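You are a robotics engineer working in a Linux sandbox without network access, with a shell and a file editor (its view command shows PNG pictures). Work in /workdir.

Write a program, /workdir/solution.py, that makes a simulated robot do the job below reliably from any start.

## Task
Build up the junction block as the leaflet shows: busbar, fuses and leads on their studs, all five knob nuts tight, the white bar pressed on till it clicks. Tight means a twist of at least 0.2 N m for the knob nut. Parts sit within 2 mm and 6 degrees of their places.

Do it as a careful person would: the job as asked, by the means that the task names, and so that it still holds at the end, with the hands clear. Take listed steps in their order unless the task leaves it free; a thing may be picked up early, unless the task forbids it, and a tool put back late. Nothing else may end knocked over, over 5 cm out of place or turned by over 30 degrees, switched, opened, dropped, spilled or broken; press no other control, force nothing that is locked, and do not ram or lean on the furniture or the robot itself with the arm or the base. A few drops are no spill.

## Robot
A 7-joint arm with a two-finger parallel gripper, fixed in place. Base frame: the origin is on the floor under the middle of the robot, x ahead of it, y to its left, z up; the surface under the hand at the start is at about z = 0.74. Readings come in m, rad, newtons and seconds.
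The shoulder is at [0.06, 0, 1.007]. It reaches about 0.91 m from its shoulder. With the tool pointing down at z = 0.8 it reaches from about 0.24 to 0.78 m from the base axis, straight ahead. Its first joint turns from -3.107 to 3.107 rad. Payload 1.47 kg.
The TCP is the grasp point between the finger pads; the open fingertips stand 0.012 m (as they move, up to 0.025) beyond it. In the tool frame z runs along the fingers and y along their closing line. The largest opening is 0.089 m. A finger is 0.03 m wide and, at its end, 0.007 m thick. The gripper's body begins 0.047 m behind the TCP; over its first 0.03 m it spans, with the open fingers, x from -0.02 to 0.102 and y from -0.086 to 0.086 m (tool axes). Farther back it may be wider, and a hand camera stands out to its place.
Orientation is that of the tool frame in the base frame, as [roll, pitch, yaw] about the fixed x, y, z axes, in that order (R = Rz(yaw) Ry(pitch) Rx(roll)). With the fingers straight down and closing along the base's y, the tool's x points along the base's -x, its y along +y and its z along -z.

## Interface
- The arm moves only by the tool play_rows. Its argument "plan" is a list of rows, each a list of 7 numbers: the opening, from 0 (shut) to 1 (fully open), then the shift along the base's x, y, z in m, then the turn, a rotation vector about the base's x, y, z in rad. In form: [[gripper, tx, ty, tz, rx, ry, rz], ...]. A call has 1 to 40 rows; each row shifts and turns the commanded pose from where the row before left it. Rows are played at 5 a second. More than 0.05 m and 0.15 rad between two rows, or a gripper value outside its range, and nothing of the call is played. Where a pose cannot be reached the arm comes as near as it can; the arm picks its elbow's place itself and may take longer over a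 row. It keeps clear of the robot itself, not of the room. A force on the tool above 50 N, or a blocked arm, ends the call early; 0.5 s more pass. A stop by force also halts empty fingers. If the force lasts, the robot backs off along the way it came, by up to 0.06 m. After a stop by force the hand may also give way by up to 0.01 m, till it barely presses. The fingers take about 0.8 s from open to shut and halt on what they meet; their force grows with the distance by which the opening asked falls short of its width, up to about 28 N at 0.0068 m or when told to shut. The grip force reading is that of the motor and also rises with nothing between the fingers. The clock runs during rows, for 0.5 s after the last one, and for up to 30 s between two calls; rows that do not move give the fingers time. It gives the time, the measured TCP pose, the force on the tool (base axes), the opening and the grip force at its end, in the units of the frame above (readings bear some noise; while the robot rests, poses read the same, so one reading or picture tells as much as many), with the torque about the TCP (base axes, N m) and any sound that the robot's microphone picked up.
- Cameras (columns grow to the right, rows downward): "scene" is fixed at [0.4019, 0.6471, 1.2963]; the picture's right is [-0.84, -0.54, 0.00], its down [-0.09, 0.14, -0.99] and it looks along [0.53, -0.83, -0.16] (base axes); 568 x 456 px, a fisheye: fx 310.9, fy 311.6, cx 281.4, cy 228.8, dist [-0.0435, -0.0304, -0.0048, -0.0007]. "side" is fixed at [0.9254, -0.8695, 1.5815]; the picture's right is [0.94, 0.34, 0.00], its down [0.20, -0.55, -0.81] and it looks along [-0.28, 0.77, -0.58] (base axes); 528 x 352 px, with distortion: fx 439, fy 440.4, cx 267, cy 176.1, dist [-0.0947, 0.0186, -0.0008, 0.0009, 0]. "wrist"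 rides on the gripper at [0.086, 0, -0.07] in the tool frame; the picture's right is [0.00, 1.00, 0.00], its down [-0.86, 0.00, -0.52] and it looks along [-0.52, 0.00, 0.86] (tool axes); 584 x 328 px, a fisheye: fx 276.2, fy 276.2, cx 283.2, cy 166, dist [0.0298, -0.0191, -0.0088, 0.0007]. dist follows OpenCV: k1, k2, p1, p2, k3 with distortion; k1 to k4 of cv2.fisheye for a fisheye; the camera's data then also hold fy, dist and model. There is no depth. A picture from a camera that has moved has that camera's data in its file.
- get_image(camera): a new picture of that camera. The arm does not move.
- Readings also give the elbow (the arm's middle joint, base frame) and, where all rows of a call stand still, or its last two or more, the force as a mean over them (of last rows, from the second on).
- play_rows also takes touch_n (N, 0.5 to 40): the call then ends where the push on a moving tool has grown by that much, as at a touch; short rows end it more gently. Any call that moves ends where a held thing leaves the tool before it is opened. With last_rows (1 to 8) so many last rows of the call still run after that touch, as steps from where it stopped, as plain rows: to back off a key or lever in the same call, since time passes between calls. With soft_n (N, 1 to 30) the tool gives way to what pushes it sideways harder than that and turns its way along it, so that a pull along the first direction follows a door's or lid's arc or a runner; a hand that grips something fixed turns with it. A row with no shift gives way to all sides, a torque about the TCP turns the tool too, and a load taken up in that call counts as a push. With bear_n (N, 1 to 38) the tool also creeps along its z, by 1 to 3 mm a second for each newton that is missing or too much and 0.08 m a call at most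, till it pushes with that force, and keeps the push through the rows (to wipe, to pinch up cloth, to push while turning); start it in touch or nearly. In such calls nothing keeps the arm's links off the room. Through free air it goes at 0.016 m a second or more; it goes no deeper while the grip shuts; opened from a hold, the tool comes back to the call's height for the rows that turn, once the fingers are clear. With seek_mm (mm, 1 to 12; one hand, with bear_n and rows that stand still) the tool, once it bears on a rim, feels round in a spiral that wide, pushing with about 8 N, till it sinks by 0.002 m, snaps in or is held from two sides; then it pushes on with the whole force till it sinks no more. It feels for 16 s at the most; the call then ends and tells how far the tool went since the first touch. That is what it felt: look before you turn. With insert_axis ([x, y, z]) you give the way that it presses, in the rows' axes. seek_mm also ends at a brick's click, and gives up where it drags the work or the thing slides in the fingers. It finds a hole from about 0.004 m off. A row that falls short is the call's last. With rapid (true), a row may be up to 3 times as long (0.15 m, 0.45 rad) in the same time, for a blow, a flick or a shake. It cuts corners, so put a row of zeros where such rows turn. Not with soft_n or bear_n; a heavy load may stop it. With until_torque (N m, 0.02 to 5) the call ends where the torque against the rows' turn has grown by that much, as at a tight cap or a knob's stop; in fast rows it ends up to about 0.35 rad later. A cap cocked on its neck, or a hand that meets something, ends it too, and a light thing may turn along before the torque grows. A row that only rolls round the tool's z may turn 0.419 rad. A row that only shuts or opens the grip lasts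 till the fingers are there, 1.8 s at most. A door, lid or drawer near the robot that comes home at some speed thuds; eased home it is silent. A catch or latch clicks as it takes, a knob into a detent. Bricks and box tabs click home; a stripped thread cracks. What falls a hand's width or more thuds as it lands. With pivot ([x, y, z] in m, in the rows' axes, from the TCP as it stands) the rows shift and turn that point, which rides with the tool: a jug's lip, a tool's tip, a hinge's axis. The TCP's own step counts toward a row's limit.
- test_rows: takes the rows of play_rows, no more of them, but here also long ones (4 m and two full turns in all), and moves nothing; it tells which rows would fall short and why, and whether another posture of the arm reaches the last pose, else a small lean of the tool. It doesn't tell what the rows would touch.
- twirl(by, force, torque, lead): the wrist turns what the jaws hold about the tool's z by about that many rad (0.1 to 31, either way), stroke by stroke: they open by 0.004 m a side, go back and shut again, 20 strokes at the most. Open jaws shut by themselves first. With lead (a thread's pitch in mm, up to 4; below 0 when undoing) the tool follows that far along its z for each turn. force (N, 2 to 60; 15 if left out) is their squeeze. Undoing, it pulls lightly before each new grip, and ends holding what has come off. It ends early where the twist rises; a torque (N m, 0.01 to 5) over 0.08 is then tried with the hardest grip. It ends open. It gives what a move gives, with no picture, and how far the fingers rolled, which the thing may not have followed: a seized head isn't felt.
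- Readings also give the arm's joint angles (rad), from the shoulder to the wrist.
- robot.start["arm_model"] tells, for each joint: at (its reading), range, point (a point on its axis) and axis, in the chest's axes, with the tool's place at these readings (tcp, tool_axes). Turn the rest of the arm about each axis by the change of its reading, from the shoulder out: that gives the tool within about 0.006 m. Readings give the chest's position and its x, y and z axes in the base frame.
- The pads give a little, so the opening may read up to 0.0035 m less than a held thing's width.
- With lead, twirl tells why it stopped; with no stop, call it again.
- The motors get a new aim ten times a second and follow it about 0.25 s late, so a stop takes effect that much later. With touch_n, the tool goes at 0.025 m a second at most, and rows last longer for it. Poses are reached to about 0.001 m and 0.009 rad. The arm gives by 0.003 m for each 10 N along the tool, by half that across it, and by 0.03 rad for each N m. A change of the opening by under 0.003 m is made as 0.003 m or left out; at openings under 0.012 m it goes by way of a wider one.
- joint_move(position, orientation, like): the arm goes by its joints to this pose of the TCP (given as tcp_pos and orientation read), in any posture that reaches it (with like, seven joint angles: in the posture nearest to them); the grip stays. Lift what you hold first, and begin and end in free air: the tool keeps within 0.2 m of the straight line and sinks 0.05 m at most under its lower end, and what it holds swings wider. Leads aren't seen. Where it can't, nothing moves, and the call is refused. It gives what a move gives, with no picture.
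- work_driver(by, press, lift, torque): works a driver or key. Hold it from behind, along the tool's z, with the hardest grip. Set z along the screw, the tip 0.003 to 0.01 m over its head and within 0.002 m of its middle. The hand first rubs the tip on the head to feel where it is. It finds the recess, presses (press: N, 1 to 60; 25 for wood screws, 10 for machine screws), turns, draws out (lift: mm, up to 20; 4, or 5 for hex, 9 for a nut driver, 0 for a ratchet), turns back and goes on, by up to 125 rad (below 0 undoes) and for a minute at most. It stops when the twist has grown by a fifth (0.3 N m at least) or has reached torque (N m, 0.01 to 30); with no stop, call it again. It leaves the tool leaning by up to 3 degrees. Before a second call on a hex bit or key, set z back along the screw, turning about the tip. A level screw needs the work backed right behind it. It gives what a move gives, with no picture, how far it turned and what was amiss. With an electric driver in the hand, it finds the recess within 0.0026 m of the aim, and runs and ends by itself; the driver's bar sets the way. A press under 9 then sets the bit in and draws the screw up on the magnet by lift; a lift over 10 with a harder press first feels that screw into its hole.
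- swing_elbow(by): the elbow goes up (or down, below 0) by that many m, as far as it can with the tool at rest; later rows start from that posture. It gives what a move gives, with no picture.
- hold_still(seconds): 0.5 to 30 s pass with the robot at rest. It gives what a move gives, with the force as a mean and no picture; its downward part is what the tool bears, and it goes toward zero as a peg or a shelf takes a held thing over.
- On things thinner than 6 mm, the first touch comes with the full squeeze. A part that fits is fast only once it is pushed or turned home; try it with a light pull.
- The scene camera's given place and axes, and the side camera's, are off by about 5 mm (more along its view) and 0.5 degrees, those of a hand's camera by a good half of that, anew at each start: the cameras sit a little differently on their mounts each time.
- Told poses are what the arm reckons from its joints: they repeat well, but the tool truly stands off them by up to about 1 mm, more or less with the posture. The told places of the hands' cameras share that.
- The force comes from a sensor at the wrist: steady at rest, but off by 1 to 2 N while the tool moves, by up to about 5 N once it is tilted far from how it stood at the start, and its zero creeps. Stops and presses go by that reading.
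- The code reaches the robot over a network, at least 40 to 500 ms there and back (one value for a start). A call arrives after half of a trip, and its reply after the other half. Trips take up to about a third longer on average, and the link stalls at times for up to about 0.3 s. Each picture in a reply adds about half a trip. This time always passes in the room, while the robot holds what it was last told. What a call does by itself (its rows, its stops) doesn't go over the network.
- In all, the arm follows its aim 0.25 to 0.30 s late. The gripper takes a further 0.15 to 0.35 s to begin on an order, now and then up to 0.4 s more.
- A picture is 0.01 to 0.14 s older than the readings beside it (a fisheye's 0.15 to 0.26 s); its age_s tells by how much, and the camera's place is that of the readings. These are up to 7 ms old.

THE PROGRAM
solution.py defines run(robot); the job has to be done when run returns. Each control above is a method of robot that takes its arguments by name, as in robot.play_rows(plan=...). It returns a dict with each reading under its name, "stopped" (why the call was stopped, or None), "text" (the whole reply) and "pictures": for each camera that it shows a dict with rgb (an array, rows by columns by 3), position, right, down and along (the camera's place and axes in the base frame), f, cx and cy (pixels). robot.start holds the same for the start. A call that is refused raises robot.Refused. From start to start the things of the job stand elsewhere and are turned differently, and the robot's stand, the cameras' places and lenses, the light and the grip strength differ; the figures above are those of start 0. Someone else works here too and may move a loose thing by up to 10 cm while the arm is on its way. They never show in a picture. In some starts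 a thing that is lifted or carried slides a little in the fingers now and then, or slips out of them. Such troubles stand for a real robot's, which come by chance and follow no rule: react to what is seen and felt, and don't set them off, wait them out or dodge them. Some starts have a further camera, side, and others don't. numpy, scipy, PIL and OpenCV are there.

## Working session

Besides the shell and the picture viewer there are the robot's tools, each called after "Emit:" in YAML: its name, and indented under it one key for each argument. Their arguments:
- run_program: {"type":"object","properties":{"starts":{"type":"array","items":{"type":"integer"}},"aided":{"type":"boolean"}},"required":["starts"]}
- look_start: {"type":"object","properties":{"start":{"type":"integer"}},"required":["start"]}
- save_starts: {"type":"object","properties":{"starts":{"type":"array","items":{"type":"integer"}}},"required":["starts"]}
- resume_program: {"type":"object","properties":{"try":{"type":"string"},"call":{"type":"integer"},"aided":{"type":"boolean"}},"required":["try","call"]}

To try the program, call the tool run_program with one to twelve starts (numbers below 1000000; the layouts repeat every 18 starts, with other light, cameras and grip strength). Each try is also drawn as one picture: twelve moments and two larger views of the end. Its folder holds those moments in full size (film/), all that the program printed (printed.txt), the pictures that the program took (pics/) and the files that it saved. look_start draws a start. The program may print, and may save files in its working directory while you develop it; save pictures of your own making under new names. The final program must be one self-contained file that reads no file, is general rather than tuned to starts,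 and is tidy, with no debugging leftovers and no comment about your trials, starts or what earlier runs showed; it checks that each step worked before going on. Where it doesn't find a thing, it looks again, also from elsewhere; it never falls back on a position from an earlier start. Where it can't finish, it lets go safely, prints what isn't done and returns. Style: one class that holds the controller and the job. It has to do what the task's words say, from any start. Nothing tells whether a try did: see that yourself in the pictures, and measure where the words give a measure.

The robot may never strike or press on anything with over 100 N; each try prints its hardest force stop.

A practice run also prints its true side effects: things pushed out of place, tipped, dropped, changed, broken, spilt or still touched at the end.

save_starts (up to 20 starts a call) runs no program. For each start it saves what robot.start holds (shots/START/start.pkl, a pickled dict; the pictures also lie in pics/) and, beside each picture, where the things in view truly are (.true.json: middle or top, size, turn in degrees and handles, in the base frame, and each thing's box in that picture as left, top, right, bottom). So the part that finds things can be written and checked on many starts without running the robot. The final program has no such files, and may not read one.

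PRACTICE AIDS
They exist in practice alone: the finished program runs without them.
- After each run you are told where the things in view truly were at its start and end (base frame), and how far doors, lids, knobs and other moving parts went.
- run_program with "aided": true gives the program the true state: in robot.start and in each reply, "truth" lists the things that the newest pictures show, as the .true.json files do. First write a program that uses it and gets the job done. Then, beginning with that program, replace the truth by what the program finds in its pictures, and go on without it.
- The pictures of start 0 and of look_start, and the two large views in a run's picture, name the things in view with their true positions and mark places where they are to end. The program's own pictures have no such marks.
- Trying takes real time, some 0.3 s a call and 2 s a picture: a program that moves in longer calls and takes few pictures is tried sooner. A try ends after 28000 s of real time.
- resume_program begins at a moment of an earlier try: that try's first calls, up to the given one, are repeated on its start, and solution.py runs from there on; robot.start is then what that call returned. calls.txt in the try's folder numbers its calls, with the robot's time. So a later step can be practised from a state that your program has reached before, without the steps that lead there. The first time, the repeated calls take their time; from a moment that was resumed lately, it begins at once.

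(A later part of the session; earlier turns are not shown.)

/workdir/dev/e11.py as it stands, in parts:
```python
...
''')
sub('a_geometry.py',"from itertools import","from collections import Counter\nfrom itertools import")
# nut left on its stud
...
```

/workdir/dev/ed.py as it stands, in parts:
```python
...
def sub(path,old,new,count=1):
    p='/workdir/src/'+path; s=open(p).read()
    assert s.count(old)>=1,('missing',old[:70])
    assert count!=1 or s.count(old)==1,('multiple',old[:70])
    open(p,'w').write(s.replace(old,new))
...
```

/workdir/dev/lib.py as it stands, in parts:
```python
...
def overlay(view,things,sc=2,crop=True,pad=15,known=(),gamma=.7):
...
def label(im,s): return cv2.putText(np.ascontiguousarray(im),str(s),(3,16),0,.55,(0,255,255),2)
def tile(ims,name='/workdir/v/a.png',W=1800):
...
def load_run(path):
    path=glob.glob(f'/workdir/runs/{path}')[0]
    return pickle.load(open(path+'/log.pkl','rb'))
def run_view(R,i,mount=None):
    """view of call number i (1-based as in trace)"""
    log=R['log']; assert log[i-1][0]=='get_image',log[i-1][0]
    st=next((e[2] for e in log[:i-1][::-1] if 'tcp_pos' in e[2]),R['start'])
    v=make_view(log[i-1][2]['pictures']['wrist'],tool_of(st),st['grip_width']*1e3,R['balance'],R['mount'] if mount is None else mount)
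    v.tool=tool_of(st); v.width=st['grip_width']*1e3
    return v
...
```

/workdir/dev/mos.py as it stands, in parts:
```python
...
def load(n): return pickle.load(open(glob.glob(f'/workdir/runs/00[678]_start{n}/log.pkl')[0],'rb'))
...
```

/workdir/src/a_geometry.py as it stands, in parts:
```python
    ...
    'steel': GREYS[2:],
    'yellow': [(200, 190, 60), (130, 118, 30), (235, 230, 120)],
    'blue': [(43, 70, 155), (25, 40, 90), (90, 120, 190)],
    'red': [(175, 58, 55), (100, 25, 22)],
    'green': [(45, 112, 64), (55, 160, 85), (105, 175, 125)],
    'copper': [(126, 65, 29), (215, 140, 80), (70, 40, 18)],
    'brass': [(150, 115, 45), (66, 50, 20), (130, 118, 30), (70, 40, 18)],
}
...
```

View /workdir/v/a.png

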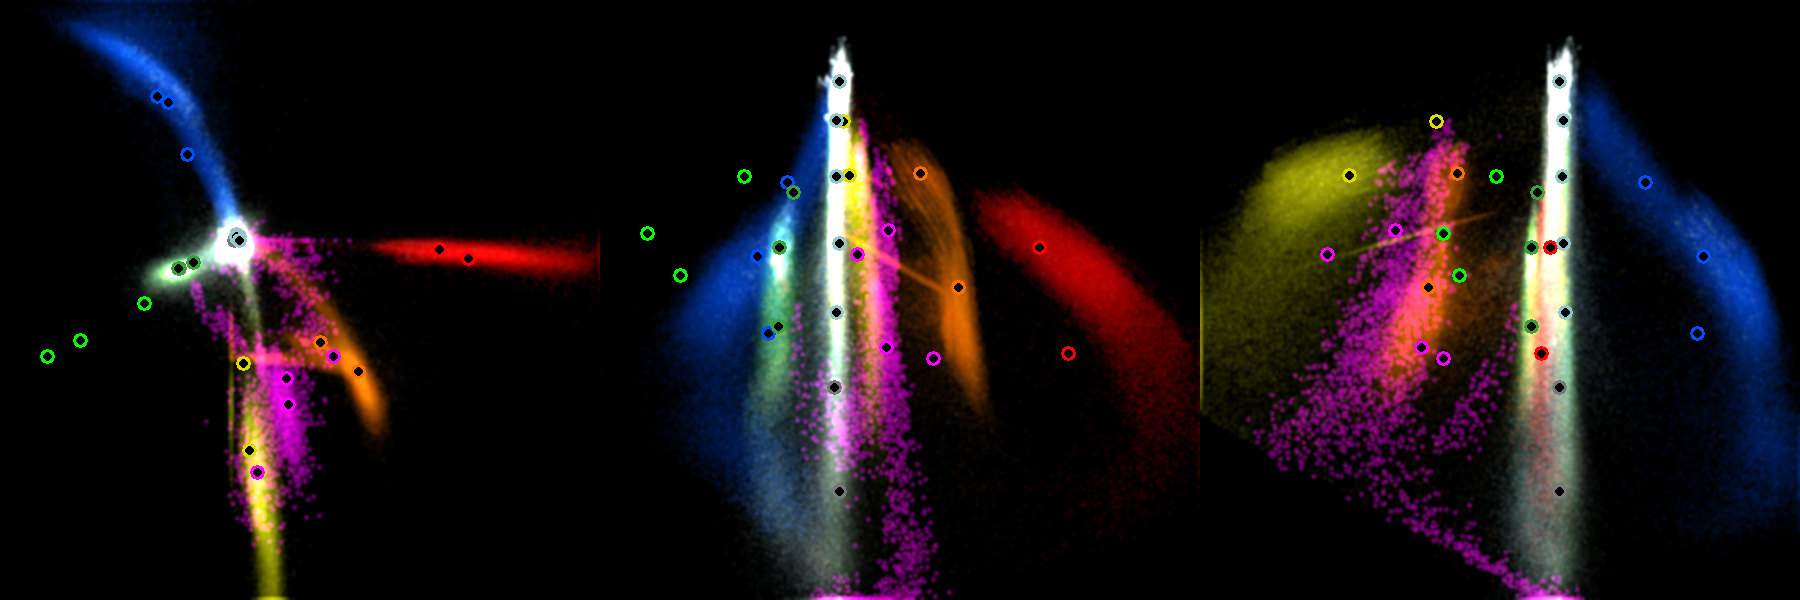

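```bash
cd /workdir; cat dev/ed.py; python - <<'E'
import sys; sys.path.insert(0,'dev')
from ed import *
sub('a_geometry.py',"""    'yellow': [(200, 190, 60), (130, 118, 30), (235, 230, 120)],
""","""    'yellow': [(200, 190, 60), (130, 118, 30), (235, 230, 120), (150, 115, 45), (66, 50, 20)],
""")
sub('a_geometry.py',"""    'copper': [(126, 65, 29), (215, 140, 80), (70, 40, 18)],
""","""    'copper': [(126, 65, 29), (215, 140, 80), (70, 40, 18), (150, 115, 45), (235, 230, 120)],
""")
E
OMP_NUM_THREADS=1 timeout 570 python dev/t65.py | grep -E "busbar|yellow"
```

```text
import re
def sub(path,old,new,count=1):
    p='/workdir/src/'+path; s=open(p).read()
    assert s.count(old)>=1,('missing',old[:70])
    assert count!=1 or s.count(old)==1,('multiple',old[:70])
    open(p,'w').write(s.replace(old,new))
def method(name,new,path='c_job.py',indent='    '):
    p='/workdir/src/'+path; s=open(p).read()
    m=re.search(r'^'+indent+r'def '+name+r'\(.*?(?=^\n+(?:'+indent+r'def |'+indent+r'# ---|def |class |# ---|[A-Z_]+ =)|\Z)',s,re.S|re.M)
    assert m,name
    if indent and new.strip('\n').startswith('def'):
        import textwrap; new=textwrap.indent(new,indent)
    open(p,'w').write(s[:m.start()]+(new.strip('\n')+'\n' if new else '')+s[m.end()+(0 if new else 1):])
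('busbar', 'hover') 73 med 0.87 [(0.82, '50', 48), (0.82, '93', 107), (0.82, '50', 64), (0.83, '120', 52), (0.83, '94', 67), (0.83, '130', 73)]
('busbar', 'identify') 92 med 0.84 [(0.62, '96', 83), (0.7, '135', 108), (0.72, '99', 84), (0.72, '135', 126), (0.72, '96', 64), (0.73, '135', 280)]
('busbar', 'seated') 58 med 0.86 [(0.81, '97', 81), (0.82, '79', 62), (0.83, '100', 64), (0.83, '136', 65), (0.83, '50', 77), (0.83, '95', 61)]
('yellow fuse', 'hover') 83 med 0.87 [(0.63, '99', 378), (0.66, '127', 230), (0.76, '74', 92), (0.78, '99', 287), (0.79, '94', 131), (0.8, '99', 262)]
('yellow fuse', 'identify') 71 med 0.88 [(0.72, '95', 129), (0.77, '127', 218), (0.79, '127', 227), (0.8, '99', 394), (0.8, '99', 240), (0.84, '95', 110)]
('yellow fuse', 'seated') 58 med 0.97 [(0.86, '112', 137), (0.87, '111', 203), (0.87, '129', 205), (0.88, '126', 229), (0.91, '75', 163), (0.93, '81', 127)]
('yellow lead', 'hover') 88 med 0.86 [(0.72, '117', 52), (0.75, '135', 80), (0.82, '111', 240), (0.82, '106', 196), (0.82, '91', 139), (0.83, '112', 219)]
('yellow lead', 'identify') 86 med 0.86 [(0.57, '77', 173), (0.57, '95', 232), (0.57, '82', 155), (0.6, '90', 277), (0.61, '90', 219), (0.61, '52', 208)]
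('yellow lead', 'seated') 56 med 0.82 [(0.76, '111', 253), (0.78, '77', 189), (0.78, '110', 218), (0.78, '107', 168), (0.78, '99', 456), (0.78, '114', 167)]
```

```bash
cd /workdir; for s in 125 126 132; do grep -n -A14 "DROP" runs/048_start$s/trace.txt | tail -16 | grep -v test_rows | cut -c1-230; echo; done; OMP_NUM_THREADS=1 python - <<'E'
import sys; sys.path.insert(0,'/workdir/dev')
from lib import *
ims=[]
for run,n in (('048_start125',166),('048_start126',313),('048_start132',79)):
    R=load_run(run)
    for i in [i+1 for i,e in enumerate(R['log'][:n]) if e[0]=='get_image'][-3:]:
        ims.append(label(overlay(run_view(R,i),[],sc=1,crop=False),i))
tile(ims)
E
```

```text
24-#122 t=221 hover [ 0.8  -0.72  0.  ] sup 0.74 right 0.82 cost 0.1 state [ -0.27 331.28 769.2    1.28   0.     0.  ] q7 -1.237
25-#125 t=226 gripped short 0.0 F=[-0.7  0.2  0.3] Tz=0.00 w=18.7 
26-#126 t=226 reference [0.1 0.8 -0.0 | [-0.  -0.1  0.1]] 0.57  w=18.7 TRUE [ 1.2  0.2 -0.5] tilt 0
27-#130 t=232 inspect [-0.0 0.1 -0.0 | [-0.  0.  0.]] 0.22 [0.2 0.3 2.6 | [-0.  -0.9  0. ]] 0.63 px 0.0 w=18.7 TRUE [ 2.1 -0.6  2. ] tilt 0
28-#132 t=236 thread short 0.3 block [ 0.04 -0.33] sup 0.53 off [-0.51  0.39  0.28] F=[-0.8  0.7  0.4] Tz=-0.01 w=18.7
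--
34:#155 t=274 DROP blue lead over [-95. -54. 112.] 0.0
35-#155 PRINT blue lead: a move ended early (the held thing left the tool (practice))
36-#166 t=294 identify blue lead none [] 
37-#175 t=313 identify blue lead none [] 
38-#193 t=343 identify blue lead none [] 
39-#223 t=387 identify blue lead none [] 
40-#223 PRINT blue lead: it was not found
41-#264 t=464 unwind [1.534, 0.679, -2.709, 2.7, 0.826, 0.225, -0.602] [-1.255, -0.134, 0.0, 1.892, -0.002, 1.384, 0.005] F=[-0.4  0.5  0.7] Tz=0.00 w=88.9
42-#294 PRINT Stopped: blue lead: it was not found. Not done: blue lead, yellow lead, red lead, nut, nut, nut, nut, nut, bar
43-cpu 131.84906603200002 table 739.7 mount [1.0 -0.9 -1.0 | [ 0.3 -0.2  0.2]] block [596.8 -243.5 739.7 | [ -0.   0. -45.]]

47-#220 t=468 reference [-0.1 0.5 -0.0 | [ 0.  -0.1  0. ]] 0.63  w=18.7 TRUE [ 0.3  0.3 -0.4] tilt 0
48-#224 t=474 inspect [-0.0 0.1 -0.0 | [-0.  -0.1  0.1]] 0.62 [0.0 0.1 -0.1 | [ 0.  -0.4  0.1]] 0.63 px 0.0 w=18.7 TRUE [ 0.4 -0.4 -0.7] tilt 1
49-#226 t=478 thread short 0.3 block [-0.19 -0.34] sup 0.50 off [-0.38 -0.44  0.3 ] F=[ 0.2 -0.1  0.6] Tz=0.00 w=18.7
50-#229 t=482 seated yellow fuse [-0.7 0.2 -0.0 | [0.  0.  0.1]] sup 0.66 right 0.83
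51-#238 t=500 identify blue lead at [371.5 291.2 746.3] yaw 123 tilt 0.1 list 0 sup 0.65 right 0.89 news 0.83 [(0, 2.55), (119, 2.22), (119, 2.19)] TRUE [-0.5 -0.2 -0.3] tilt 0
--
68:#293 t=616 DROP yellow lead over [-105.   47.  111.] 0.0
69-#293 PRINT yellow lead: a move ended early (the held thing left the tool (practice))
70-#304 t=638 identify yellow lead none [] 
71-#313 t=657 identify yellow lead at [461.3 170.9 768.9] yaw 59 tilt 156.5 list 159 sup 0.31 right 0.59 news 0.19 [(156, 2.29), (133, 2.23), (124, 2.05)] TRUE [0.7 1.1 0.1] tilt 130
72-#331 t=702 identify yellow lead none [] 
73-#362 t=760 identify yellow lead none [] 
74-#362 PRINT yellow lead: it was not found
75-#367 t=775 unwind [2.534, -0.237, -2.061, 2.065, -0.255, 0.979, 2.543] [0.435, -0.134, -0.016, 1.895, -0.005, 1.379, 0.007] F=[-0.1 -0.1 -0.1] Tz=0.01 w=88.3
76-#433 PRINT Stopped: yellow lead: it was not found. Not done: yellow lead, red lead, nut, nut, nut, nut, nut, bar
77-cpu 252.339860045 table 739.8 mount [-1.0 4.4 0.4 | [ 0.1  0.1 -0. ]] block [633.4 280.4 739.8 | [-0.   0.  44.9]]

5:#59 t=135 DROP busbar over [  0. -36.  90.] 0.0
6-#59 PRINT busbar: a move ended early (the held thing left the tool (practice))
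7-#70 t=173 identify busbar at [587.2 -61.9 773.1] yaw -52 tilt 14.5 list 15 sup 0.35 right 0.58 news 0.18 [(14, 3.19), (4, 2.06), (0, 1.65)] TRUE [-2.2 -1.1  4.9] tilt 44
8-#79 t=190 identify busbar at [587.6 -63.6 773.9] yaw -52 tilt 10.3 list 10 sup 0.29 right 0.57 news 0.17 [(10, 3.47), (4, 2.29), (0, 1.76)] TRUE [-2.6  0.6  4.1] tilt 44
9-#97 t=220 identify busbar at [587.2 -62.  773.4] yaw -52 tilt 15.0 list 15 sup 0.34 right 0.58 news 0.18 [(14, 3.24), (2, 1.6), (0, 1.49)] TRUE [-2.2 -1.   4.6] tilt 44
10-#127 t=283 identify busbar at [586.8 -62.4 774.4] yaw 128 tilt 13.0 list -13 sup 0.42 right 0.78 news 0.57 [(12, 2.24), (2, 2.08), (0, 2.08)] TRUE [-1.8 -0.6  3.6] tilt 44
11-#130 t=293 hover [-0.38 -0.27  0.  ] sup 0.27 right 0.77 cost 5.7 state [ -0.16 552.34 799.83   2.39   0.37   0.4 ] q7 -2.515
12-#133 t=299 gripped short 0.0 F=[-1.  -1.2  0.8] Tz=0.11 w=2.7 
13-#133 PRINT busbar: the jaws did not close on it
14-#144 t=323 identify busbar none [] 
15-#153 t=337 identify busbar none [] 
16-#171 t=365 identify busbar none [] 
17-#203 t=421 identify busbar none [] 
18-#203 PRINT busbar: it was not found
```

View /workdir/v/a.png

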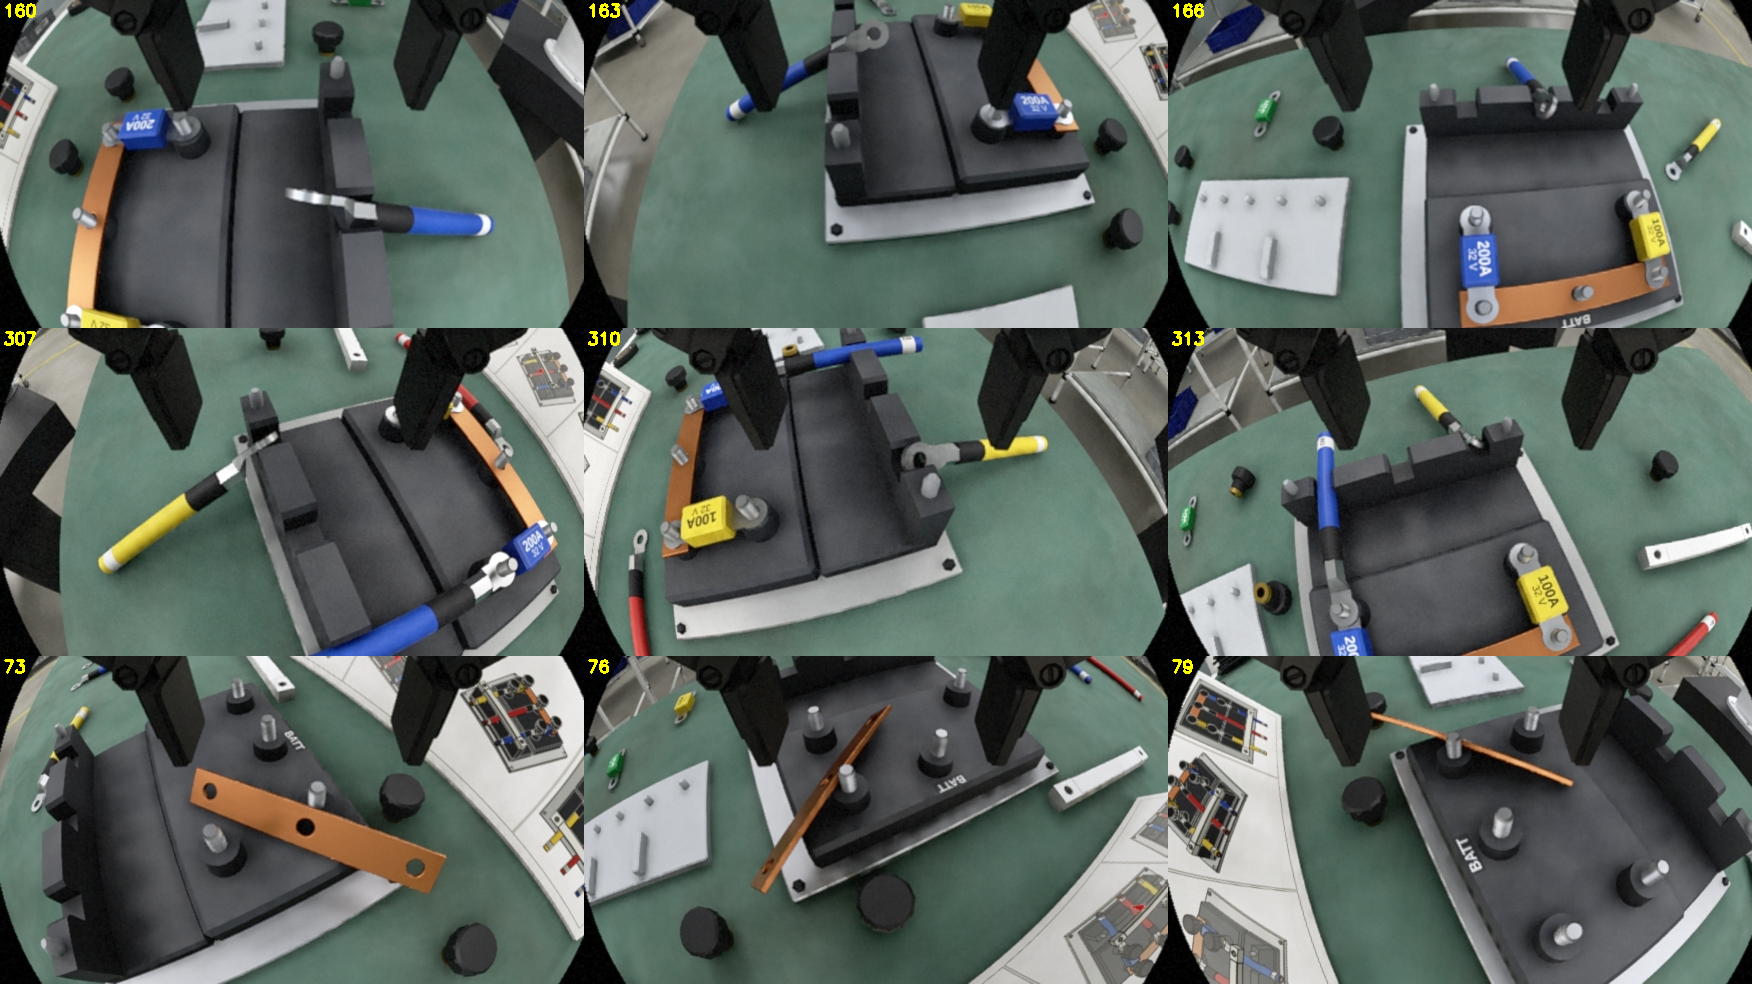

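```bash
cd /workdir; f() { awk -v a=$2 -v b=$3 '{n=substr($1,2)+0} n>=a && n<=b' runs/048_start$1/trace.txt | grep -v test_rows | cut -c1-250; echo; }; f 130 715 870; f 131 55 125; f 129 40 150
```

```text
#721 t=1464 identify bar at [ 838.2 -299.2  746.9] yaw 24 tilt 0.0 list -0 sup 0.61 right 0.96 news 0.93 [(0, 2.57), (89, 2.4)] TRUE [-1.2  0.2  0.1] tilt 180
#724 t=1469 hover [-0.53 -0.04 -0.  ] sup 0.71 right 0.98 cost 3.9 state [ -0.43 785.71 769.93   0.85   0.41  -0.36] q7 -0.848
#727 t=1474 gripped short 0.0 F=[ 1.4 -0.6 -0. ] Tz=0.07 w=16.0 
#728 t=1474 reference [-0.3 0.1 0.0 | [ 0.1 -0.  -0.2]] 0.67  w=16.0 TRUE [-0.5 -0.6 -0.3] tilt 180
#732 t=1487 down short -0.2 F=[ 1.  -1.4 -0.5] Tz=-0.02 w=16.0 [ -0.14 584.82 769.6   -1.1   -0.49  -0.25]
#743 t=1502 identify bar at [ 662.5 -147.8  746.9] yaw -71 tilt 0.0 list -0 sup 0.60 right 0.95 news 0.92 [(0, 2.56), (90, 2.29)] TRUE [-0.5 -0.2  0.1] tilt 180
#746 t=1506 hover [ 0.16  0.3  -0.  ] sup 0.76 right 0.97 cost 0.2 state [ -0.24 620.42 767.4    2.14   0.     0.  ] q7 -1.627
#749 t=1511 gripped short 0.0 F=[ 0.5 -1.1  0.2] Tz=0.00 w=16.0 
#750 t=1511 reference [0.2 0.5 0.0 | [0. 0. 0.]] 0.64  w=16.0 TRUE [ 0.5  0.5 -0.1] tilt 180
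#754 t=1517 inspect [0.0 -0.2 0.0 | [-0.  -0.  -0.1]] 0.66 [0.4 -0.2 0.8 | [-0.   0.4 -0.1]] 0.80 px 0.0 w=16.0 TRUE [ 0.2 -0.6 -0.1] tilt 180
#756 t=1520 thread short 4.5 block [ 0.47 -0.04] sup 0.41 off [0.2  0.13 4.46] F=[-0.1 -0.9 -0.1] Tz=-0.07 w=16.0
#763 t=1534 press 31  [ 0.38 -0.14 -0.1 ] F=[-0.5 -1.2  3.7] Tz=-0.01 w=0.0  []
#767 t=1543 press 38  [ 0.48 -0.54 -0.1 ] F=[-0.8 -0.6  5. ] Tz=0.01 w=0.0  []
#771 t=1552 press 34  [ 0.6  -0.38 -0.1 ] F=[-0.8 -0.6  3.9] Tz=-0.01 w=0.0  []
#775 t=1562 press 34  [ 0.27 -0.8  -0.1 ] F=[-1.  -0.5  4. ] Tz=-0.01 w=0.0  []
#775 PRINT bar: it did not click, so it is taken to lie upside down
#786 t=1579 identify bar at [ 502.9 -290.4  805.9] yaw 45 tilt 0.0 list -0 sup 0.61 right 0.98 news 0.88 [(0, 2.58), (2, 2.55), (2, 2.54)] TRUE [-0.9  0.4  0.1] tilt 180
#789 t=1589 hover [-0.3   0.07 -0.  ] sup 0.87 right 0.99 cost 0.2 state [ -0.58 529.66 826.4   -1.77   0.     0.  ] q7 1.953
#792 t=1595 gripped short 0.0 F=[-0.  -0.7  0.3] Tz=-0.09 w=16.0 
#793 t=1595 reference [-0.1 -0.2 0.0 | [-0.   0.1  0.1]] 0.79  w=16.0 TRUE [ 0.2  0.3 -0.1] tilt 180
#797 t=1605 down short -0.0 F=[ 0.7 -1.3  0.5] Tz=-0.03 w=16.0 [ -0.24 599.78 766.9   -0.75   0.     0.  ]
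#808 t=1619 identify bar at [ 643.8 -143.1  746.9] yaw 123 tilt 0.0 list 0 sup 0.68 right 0.96 news 0.94 [(0, 2.65), (90, 2.42)] TRUE [-0.8  0.1  0.1] tilt 180
#811 t=1630 wipe -0.2 F=[ 0.3 -1.4  0.8] Tz=-0.02 w=39.6
#822 t=1646 identify bar at [ 648.7 -139.6  747.9] yaw 123 tilt 90.0 list 90 sup 0.77 right 0.97 news 0.94 [(89, 2.75), (0, 2.05)] TRUE [-0.7  0.6  0.1] tilt 90
#825 t=1657 wipe -0.5 F=[ 0.2 -1.3  0.9] Tz=-0.03 w=40.0
#836 t=1673 identify bar at [ 651.6 -137.3  746.9] yaw 126 tilt 0.0 list -0 sup 0.80 right 0.95 news 0.93 [(0, 2.76), (89, 2.31)] TRUE [-0.6  0.3  0.1] tilt 0
#839 t=1677 hover [-0.23  0.28 -0.  ] sup 0.79 right 0.97 cost 0.2 state [ -0.23 607.29 767.4    2.44   0.     0.  ] q7 -1.885
#842 t=1682 gripped short 0.0 F=[ 0.6 -1.2  0.4] Tz=-0.01 w=16.0 
#843 t=1682 reference [0.1 0.3 0.0 | [ 0. -0. -0.]] 0.69  w=16.0 TRUE [ 0.3 -0.7 -0.1] tilt 0
#847 t=1689 inspect [0.0 0.4 0.0 | [0.  0.1 0. ]] 0.75 [0.5 0.4 0.4 | [ 0.  -0.3  0. ]] 0.76 px 0.0 w=16.0 TRUE [-0.1 -0.5  0.2] tilt 0
#849 t=1692 thread short 1.4 block [ 0.73 -0.22] sup 0.43 off [-0.71 -0.02  1.4 ] F=[ 0.1 -1.1  0.7] Tz=-0.04 w=16.0
#855 t=1704 !! play_rows  ['heard: snap'] [0.5024, -0.2896, 0.8375] 0.0
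#856 t=1707 press 31  snap [-0.02  0.26  0.2 ] F=[-0.8 -0.7  3.6] Tz=-0.01 w=0.0  []
#859 t=1710 seated bar [0.5 -0.3 0.0 | [ 0.   0.  -0.1]] sup 0.86 right 0.99
#859 PRINT The junction block is built up.

#55 t=143 gripped short 0.0 F=[-0.2 -0.   0.2] Tz=0.00 w=20.1 
#56 t=143 reference [-0.0 -0.5 -0.0 | [ 0.  -0.2 -0. ]] 0.66  w=20.1 TRUE [ 0.3 -0.7 -1.3] tilt 0
#60 t=154 DROP busbar over [   8. -136.   90.] 0.0
#60 PRINT busbar: a move ended early (the held thing left the tool (practice))
#71 t=186 identify busbar at [750.7 -11.  755.5] yaw -23 tilt 12.0 list -5 sup 0.29 right 0.82 news 0.71 [(11, 2.17), (0, 1.7), (4, 1.67)] TRUE [2.3 2.  3.5] tilt 17
#74 t=197 hover [ 0.95  0.49 -0.  ] sup 0.24 right 0.86 cost 2.3 state [ -0.03 711.15 771.3   -0.37  -0.11  -0.28] q7 0.407
#77 t=204 gripped short 0.0 F=[-0.6  0.4 -0.3] Tz=0.00 w=20.1 
#78 t=204 reference [-0.5 -1.0 0.0 | [ 0.1 -0.  -0. ]] 0.57  w=20.1 TRUE [ 1.5 -0.1 -3.2] tilt 16
#81 t=213 !! play_rows  ['heard: thud'] [0.6594, 0.0112, 0.8516] 0.0319
#82 t=216 DROP busbar over [ -86. -138.  112.] 0.0
#82 PRINT busbar: a move ended early (the held thing left the tool (practice))
#93 t=238 identify busbar at [652.8  -8.  740.7] yaw -145 tilt 0.0 list 0 sup 0.61 right 0.90 news 0.86 [(0, 2.51), (0, 1.4), (0, 1.21)] TRUE [0.2 0.  0.3] tilt 0
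#96 t=244 hover [ 0.16 -0.1  -0.  ] sup 0.52 right 0.91 cost 0.3 state [ -0.01 592.89 764.2   -2.51   0.     0.  ] q7 2.302
#100 t=252 !! play_rows stopped in row 2: the force on the tool passed its limit at 50 N (the readings are from after the stop); the commanded pose is now the measured one [] [0.6533, -0.0083, 0.7669] 0.0
#100 t=252 gripped short 0.2 F=[-0.4 -0.1  1.8] Tz=0.00 w=0.0 
#100 PRINT busbar: the jaws did not close on it
#111 t=276 identify busbar at [659.6 -14.3 740.7] yaw -143 tilt 0.0 list 0 sup 0.63 right 0.88 news 0.83 [(0, 2.53), (3, 1.25), (0, 1.22)] TRUE [0.4 0.3 0.3] tilt 0
#114 t=283 hover [ 0.26  0.33 -0.  ] sup 0.61 right 0.88 cost 0.0 state [ -0.02 599.76 764.2    0.68   0.     0.  ] q7 -0.607
#117 t=290 gripped short 0.0 F=[-0.1 -0.4  0.5] Tz=-0.01 w=20.1 
#118 t=290 reference [-0.0 -0.0 0.0 | [ 0.   0.1 -0. ]] 0.57  w=20.1 TRUE [ 0.2 -0.2 -1.3] tilt 0
#122 t=297 inspect [-0.1 0.2 -0.0 | [-0. -0.  0.]] 0.47 [-0.0 0.4 2.4 | [-0.   0.3 -0. ]] 0.63 px 0.0 w=20.1 TRUE [-0.7  0.2 -1.6] tilt 0
#124 t=302 thread short -2.0 block [-0.09  0.28] sup 0.52 off [ 0.09 -0.06 -2.16] F=[-0.1 -0.1  0. ] Tz=0.00 w=20.1

#48 t=90 identify bar at [ 777.1 -350.5  747.7] yaw 53 tilt 0.0 list 0 sup 0.70 right 0.94 news 0.92 [(0, 2.64), (90, 2.27)] TRUE [ 0.9 -0.5 -0.7] tilt 0
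#51 t=99 hover [ 0.64 -0.22 -0.  ] sup 0.74 right 0.97 cost 8.1 state [ -0.46 794.32 770.73   0.78   0.39  -0.39] q7 -1.278
#54 t=104 gripped short 0.0 F=[ 0.5 -0.3  1.7] Tz=-0.02 w=16.0 
#55 t=104 reference [0.3 0.3 0.0 | [-0.3  0.   0.4]] 0.67  w=16.0 TRUE [ 0.  -0.2  0.8] tilt 0
#59 t=118 down short -0.3 F=[0.4 0.4 1.1] Tz=0.02 w=16.0 [ -0.39 584.65 771.7   -2.51  -0.33   0.44]
#70 t=137 identify blue fuse at [ 376.6 -401.5  747.5] yaw 104 tilt 0.0 list -0 sup 0.57 right 0.83 news 0.78 [(0, 2.39), (179, 1.73), (90, 1.57)] TRUE [ 0.4 -0.5 -0.5] tilt 0
#73 t=144 hover [-0.09  0.39  0.  ] sup 0.69 right 0.78 cost 3.6 state [ -0.9  511.35 770.2   -0.43   0.     0.  ] q7 -0.08
#76 t=148 gripped short 0.0 F=[ 0.5 -0.2  0.6] Tz=0.00 w=18.8 
#77 t=148 reference [-0.2 0.8 -0.0 | [-0.  -0.1 -0. ]] 0.50  w=18.8 TRUE [0.7 0.9 0.5] tilt 0
#81 t=156 down short -0.0 F=[ 0.4 -0.3  1.2] Tz=0.02 w=18.8 [ -0.92 480.19 770.6   -0.    -0.    -0.  ]
#92 t=178 identify busbar at [ 344.8 -664.6  760.2] yaw 18 tilt 0.0 list -0 sup 0.58 right 0.86 news 0.74 [(0, 2.43), (0, 2.01), (14, 1.84)] TRUE [ 0.2  0.6 -1.2] tilt 0
#95 t=190 wipe -0.3 F=[0.2 0.2 1.4] Tz=0.01 w=0.0
#96 t=195 wiped [20.07  8.82 -0.94] F=[-1.4 -1.2  7.2] Tz=-0.01 w=0.0
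#99 PRINT busbar: it could not be gripped where it lay
#111 t=223 identify busbar at [ 363.  -656.5  761.3] yaw 18 tilt 4.4 list 4 sup 0.75 right 0.87 news 0.76 [(4, 2.54), (0, 2.52), (0, 2.03)] TRUE [ 1.   0.5 -2.3] tilt 0
#114 t=229 hover [-0.01  0.03 -0.  ] sup 0.80 right 0.86 cost 1.1 state [ -1.15 722.36 784.11  -1.68   0.3   -0.03] q7 1.393
#117 t=234 gripped short 0.0 F=[ 0.4 -0.6  0.7] Tz=0.02 w=20.0 
#118 t=234 reference [-0.1 0.3 0.0 | [-0.   0.1  0. ]] 0.58  w=20.0 TRUE [-0.3 -0.1  2.5] tilt 0
#122 t=242 down short 4.1 F=[0.5 0.1 0.9] Tz=0.01 w=20.0 [ -1.53 682.07 769.4   -1.24   0.28   0.1 ]
#133 t=256 identify busbar at [  95.2 -679.9  742.2] yaw 20 tilt 0.0 list -0 sup 0.71 right 0.90 news 0.86 [(0, 2.61), (0, 1.15)] TRUE [ 0.8  0.9 -1.2] tilt 0
#136 t=259 hover [-0.12 -0.   -0.  ] sup 0.81 right 0.91 cost 0.1 state [ -1.52 680.81 765.7    1.88   0.     0.  ] q7 -2.023
#139 t=264 gripped short 0.0 F=[ 0.2 -0.3  1.4] Tz=0.00 w=20.0 
#140 t=264 reference [0.1 0.0 -0.0 | [ 0.  -0.2  0. ]] 0.70  w=20.0 TRUE [0.9 0.  0.2] tilt 0
#144 t=271 inspect [0.0 -0.1 0.0 | [0.  0.1 0. ]] 0.62 [0.2 0.0 2.8 | [-0.   2.  -0.1]] 0.68 px 0.0 w=20.0 TRUE [ 1.2 -0.5  1. ] tilt 1
#146 t=273 thread short 12.6 block [ 0.18 -0.33] sup 0.37 off [ 1.34  0.65 12.62] F=[ 0.3  0.5 -0.3] Tz=0.00 w=20.0
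#147 t=280 !! play_rows stopped in row 6: it sank and bears again, or is held from two sides; the commanded pose is now the measured one [] [0.599, -0.4561, 0.8061] 0.02
#147 t=280 thread short -3.0 block [ 0.18 -0.33] sup 0.37 off [ 0.12 -0.22 -2.98] F=[-0.2 -0.3  2.3] Tz=0.01 w=20.0
#150 t=284 seated busbar [-0.4 -0.5 0.0 | [ 0.  -0.  -0.2]] sup 0.73 right 0.86
```

```bash
cd /workdir; OMP_NUM_THREADS=1 python - <<'E'
import sys; sys.path.insert(0,'/workdir/dev')
from lib import *
from collections import Counter
R=load_run('048_start130'); last=None
for i,e in enumerate(R['log']):
    if e[0]=='get_image':
        for t in e[2].get('truth') or []:
            if 'clamp' in t['name']:
                k=(t['centre'],t.get('tilt'))
                if k!=last: print(i+1,t['name'],k); last=k
    if i>730: break
C=Counter()
for p in glob.glob('/workdir/shots/*/pics/000_s*.true.json'):
    n=int(p.split('/')[3]); T=json.load(open(p)); T=T if isinstance(T,list) else next(v for v in T.values() if isinstance(v,list))
    for t in T:
        if t.get('tilt',0)>3 and 'nut' not in t['name']: C[t['name'],n%18,t['tilt']]+=1
print(C)
E
grep -n DROP runs/048_start130/trace.txt
```

```text
3 white clamp bar ([0.815, -0.258, 0.747], 0)
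55 white clamp bar ([0.827, -0.273, 0.747], 0)
64 white clamp bar ([0.837, -0.299, 0.747], 180)
Counter()
5:#59 t=122 DROP bar over [ 20. 205.  96.] 0.0
54:#226 t=450 DROP yellow lead over [-169.  253.   61.] 0.0
112:#423 t=864 DROP nut over [-100. -134.  105.] 0.0
```

```bash
cd /workdir; cp -r src old/src_0600; cat dev/tests/rain.py; cat dev/rain.py; cat dev/tests/common.txt
```

```text
def script(J):
    rng = np.random.default_rng(zlib.crc32(J.robot.start['pictures']['wrist']['rgb'].tobytes()))
    J.take_stock()
    while J.to_do[0][0] != 'nut':
        J.install(*J.to_do[0]); J.to_do.pop(0)
    nuts = [t for t in J.things if t.name == 'nut']
    globals()['SAMPLES_'] = out = []
    for k in rng.permutation(5):
        if not nuts: break
        part = nuts.pop(0); place = J.block.pose @ STEPS[6 + k][1]
        try:
            J.unwind(); J.locate(part)
            if tilt(part.pose) > 0.2: continue
            J.take_hold(part); J.rise(35)
            tools = J.seat_poses(part, place)
            way = tools and next(J.routes(shift(z=16) @ tools[0]), None)
            if not way: J.put_down(); continue
            fine = [p for a, b in zip([J.aim] + way, way) for p in straight(a, b, 8, 0.14)]
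            over = [i for i, p in enumerate(fine) if (lambda q: -145 < q[0] < 25 and abs(q[1]) < 88 and q[2] > 100)(carried(inv(J.block.pose), p[:3, 3]))]
            n = int(rng.choice(over))
            J.play(fine[:n + 1], still=1)
            before = [(t.name, t.pose.copy(), t.done) for t in J.things if t is not part]
            J.set_opening(J.width + 14); J.width = 0
            J.let_go(); guess = part.pose.copy(); J.rise(30)
            a = len(LOG)
            J.look_at(middle(part), 3, 158, part); b = len(LOG)
            J.look_over_block(); c = len(LOG)
            T = {tuple(x['centre']): x for e in LOG[a:] if e[0] == 'get_image' for x in e[2]['truth'] or [] if 'knob' in x['name']}
            T = [x for x in T.values() if all(norm(1000 * np.array(x['centre']) - middle(t)) > 8 for t in J.things if t.name == 'nut' and t is not part)]
            x = min(T, key=lambda x: norm(1000 * np.array(x['centre']) - middle(part)), default=None)
            say('SAMPLE', carried(inv(J.block.pose), fine[n][:3, 3]).round(), x and (carried(inv(J.block.pose), 1000 * np.array(x['centre'])).round(), x['tilt']))
            out.append(dict(things=before, guess=guess, calls=(a, b, c), truth=x))
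            if x:
                att = turn(y=np.radians(x['tilt'])); part.pose = shift(*1000 * np.array(x['centre']) - carried(att, part.shape.middle)) @ att
        except RuntimeError as e:
            say('ERR', e); J.let_go()
    pickle.dump(out, open('samples.pkl', 'wb'))
import sys; sys.path.insert(0,'/workdir/dev')
from lib import *
sol.trace=lambda *a:None
def samples(on_block=True):
    for d in sorted(glob.glob('/workdir/runs/047*')):
        R=load_run(os.path.basename(d))
        for k,S in enumerate(pickle.load(open(d+'/samples.pkl','rb'))):
            J=job_of(R); shapes={t.name:t.shape for t in J.things}; clut=[t for t in J.things if t.name=='clutter']
            J.things=[J.block]+clut
            for n,p,done in S['things']:
                if n not in('block','clutter'): J.add(n,shapes[n],p).done=done
            part=J.add('nut',SHAPES['nut'],S['guess'].copy()); part.setbacks=1
            a,b,c=S['calls']; im=lambda a,b:[run_view(R,i+1) for i in range(a,b) if R['log'][i][0]=='get_image']
            true=np.array(S['truth']['centre'])*1e3; l=carried(inv(J.block.pose),true)
            if on_block is None or (l[2]>25)==on_block:
                yield Record(name=f'{d[-3:]}.{k}',J=J,part=part,near=im(a,b),over=im(b,c),true=true,local=l.round(),tilt=S['truth']['tilt'])


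def restore(J, run):
    S = pickle.load(open(f'/workdir/runs/{run}/log.pkl', 'rb'))['state']
    J.table, J.mount, J.balance, J.table_z = S['table'], S['mount'], S['balance'], S['table_z']
    for t in S['things']:
        a = J.add(t.name, leaflet_model('any') if t.name == 'leaflet' else SHAPES.get(t.name, t.shape), t.pose); a.done = t.done
        if t.name == 'block': J.block = a
    J.opening = J.width


def upset(J, part, hold, lean):
    """Practice only: lays a part on its side."""
    way = Record(hold=hold, heading=bearing(part.pose[:, 0]), pitch=0, aside=0, along=0, skew=0)
    keep = globals()['ways_to_grip']
    globals()['ways_to_grip'] = lambda p: [[way, Record(**{**vars(way), 'heading': way.heading + pi})]]
    try: J.take_hold(part); J.rise(35)
    finally: globals()['ways_to_grip'] = keep
    cloud = J.cloud()
    for x, y, heading in J.free_patches(part, 0):
        for s in (1, -1):
            pose = resting(part.shape, hand(heading) @ part.grip @ turn(x=s * lean), x, y, J.table_z)
            tool = pose @ inv(part.grip)
            if in_reach(tool) and arm_state(tool)[5] > -0.6 and J.clearance(tool, J.width + 10, cloud, part) > 18 and J.travel(shift(z=55) @ tool, tool):
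                say('upset', J.lower(tool, 6, 3)); J.release(); return
```

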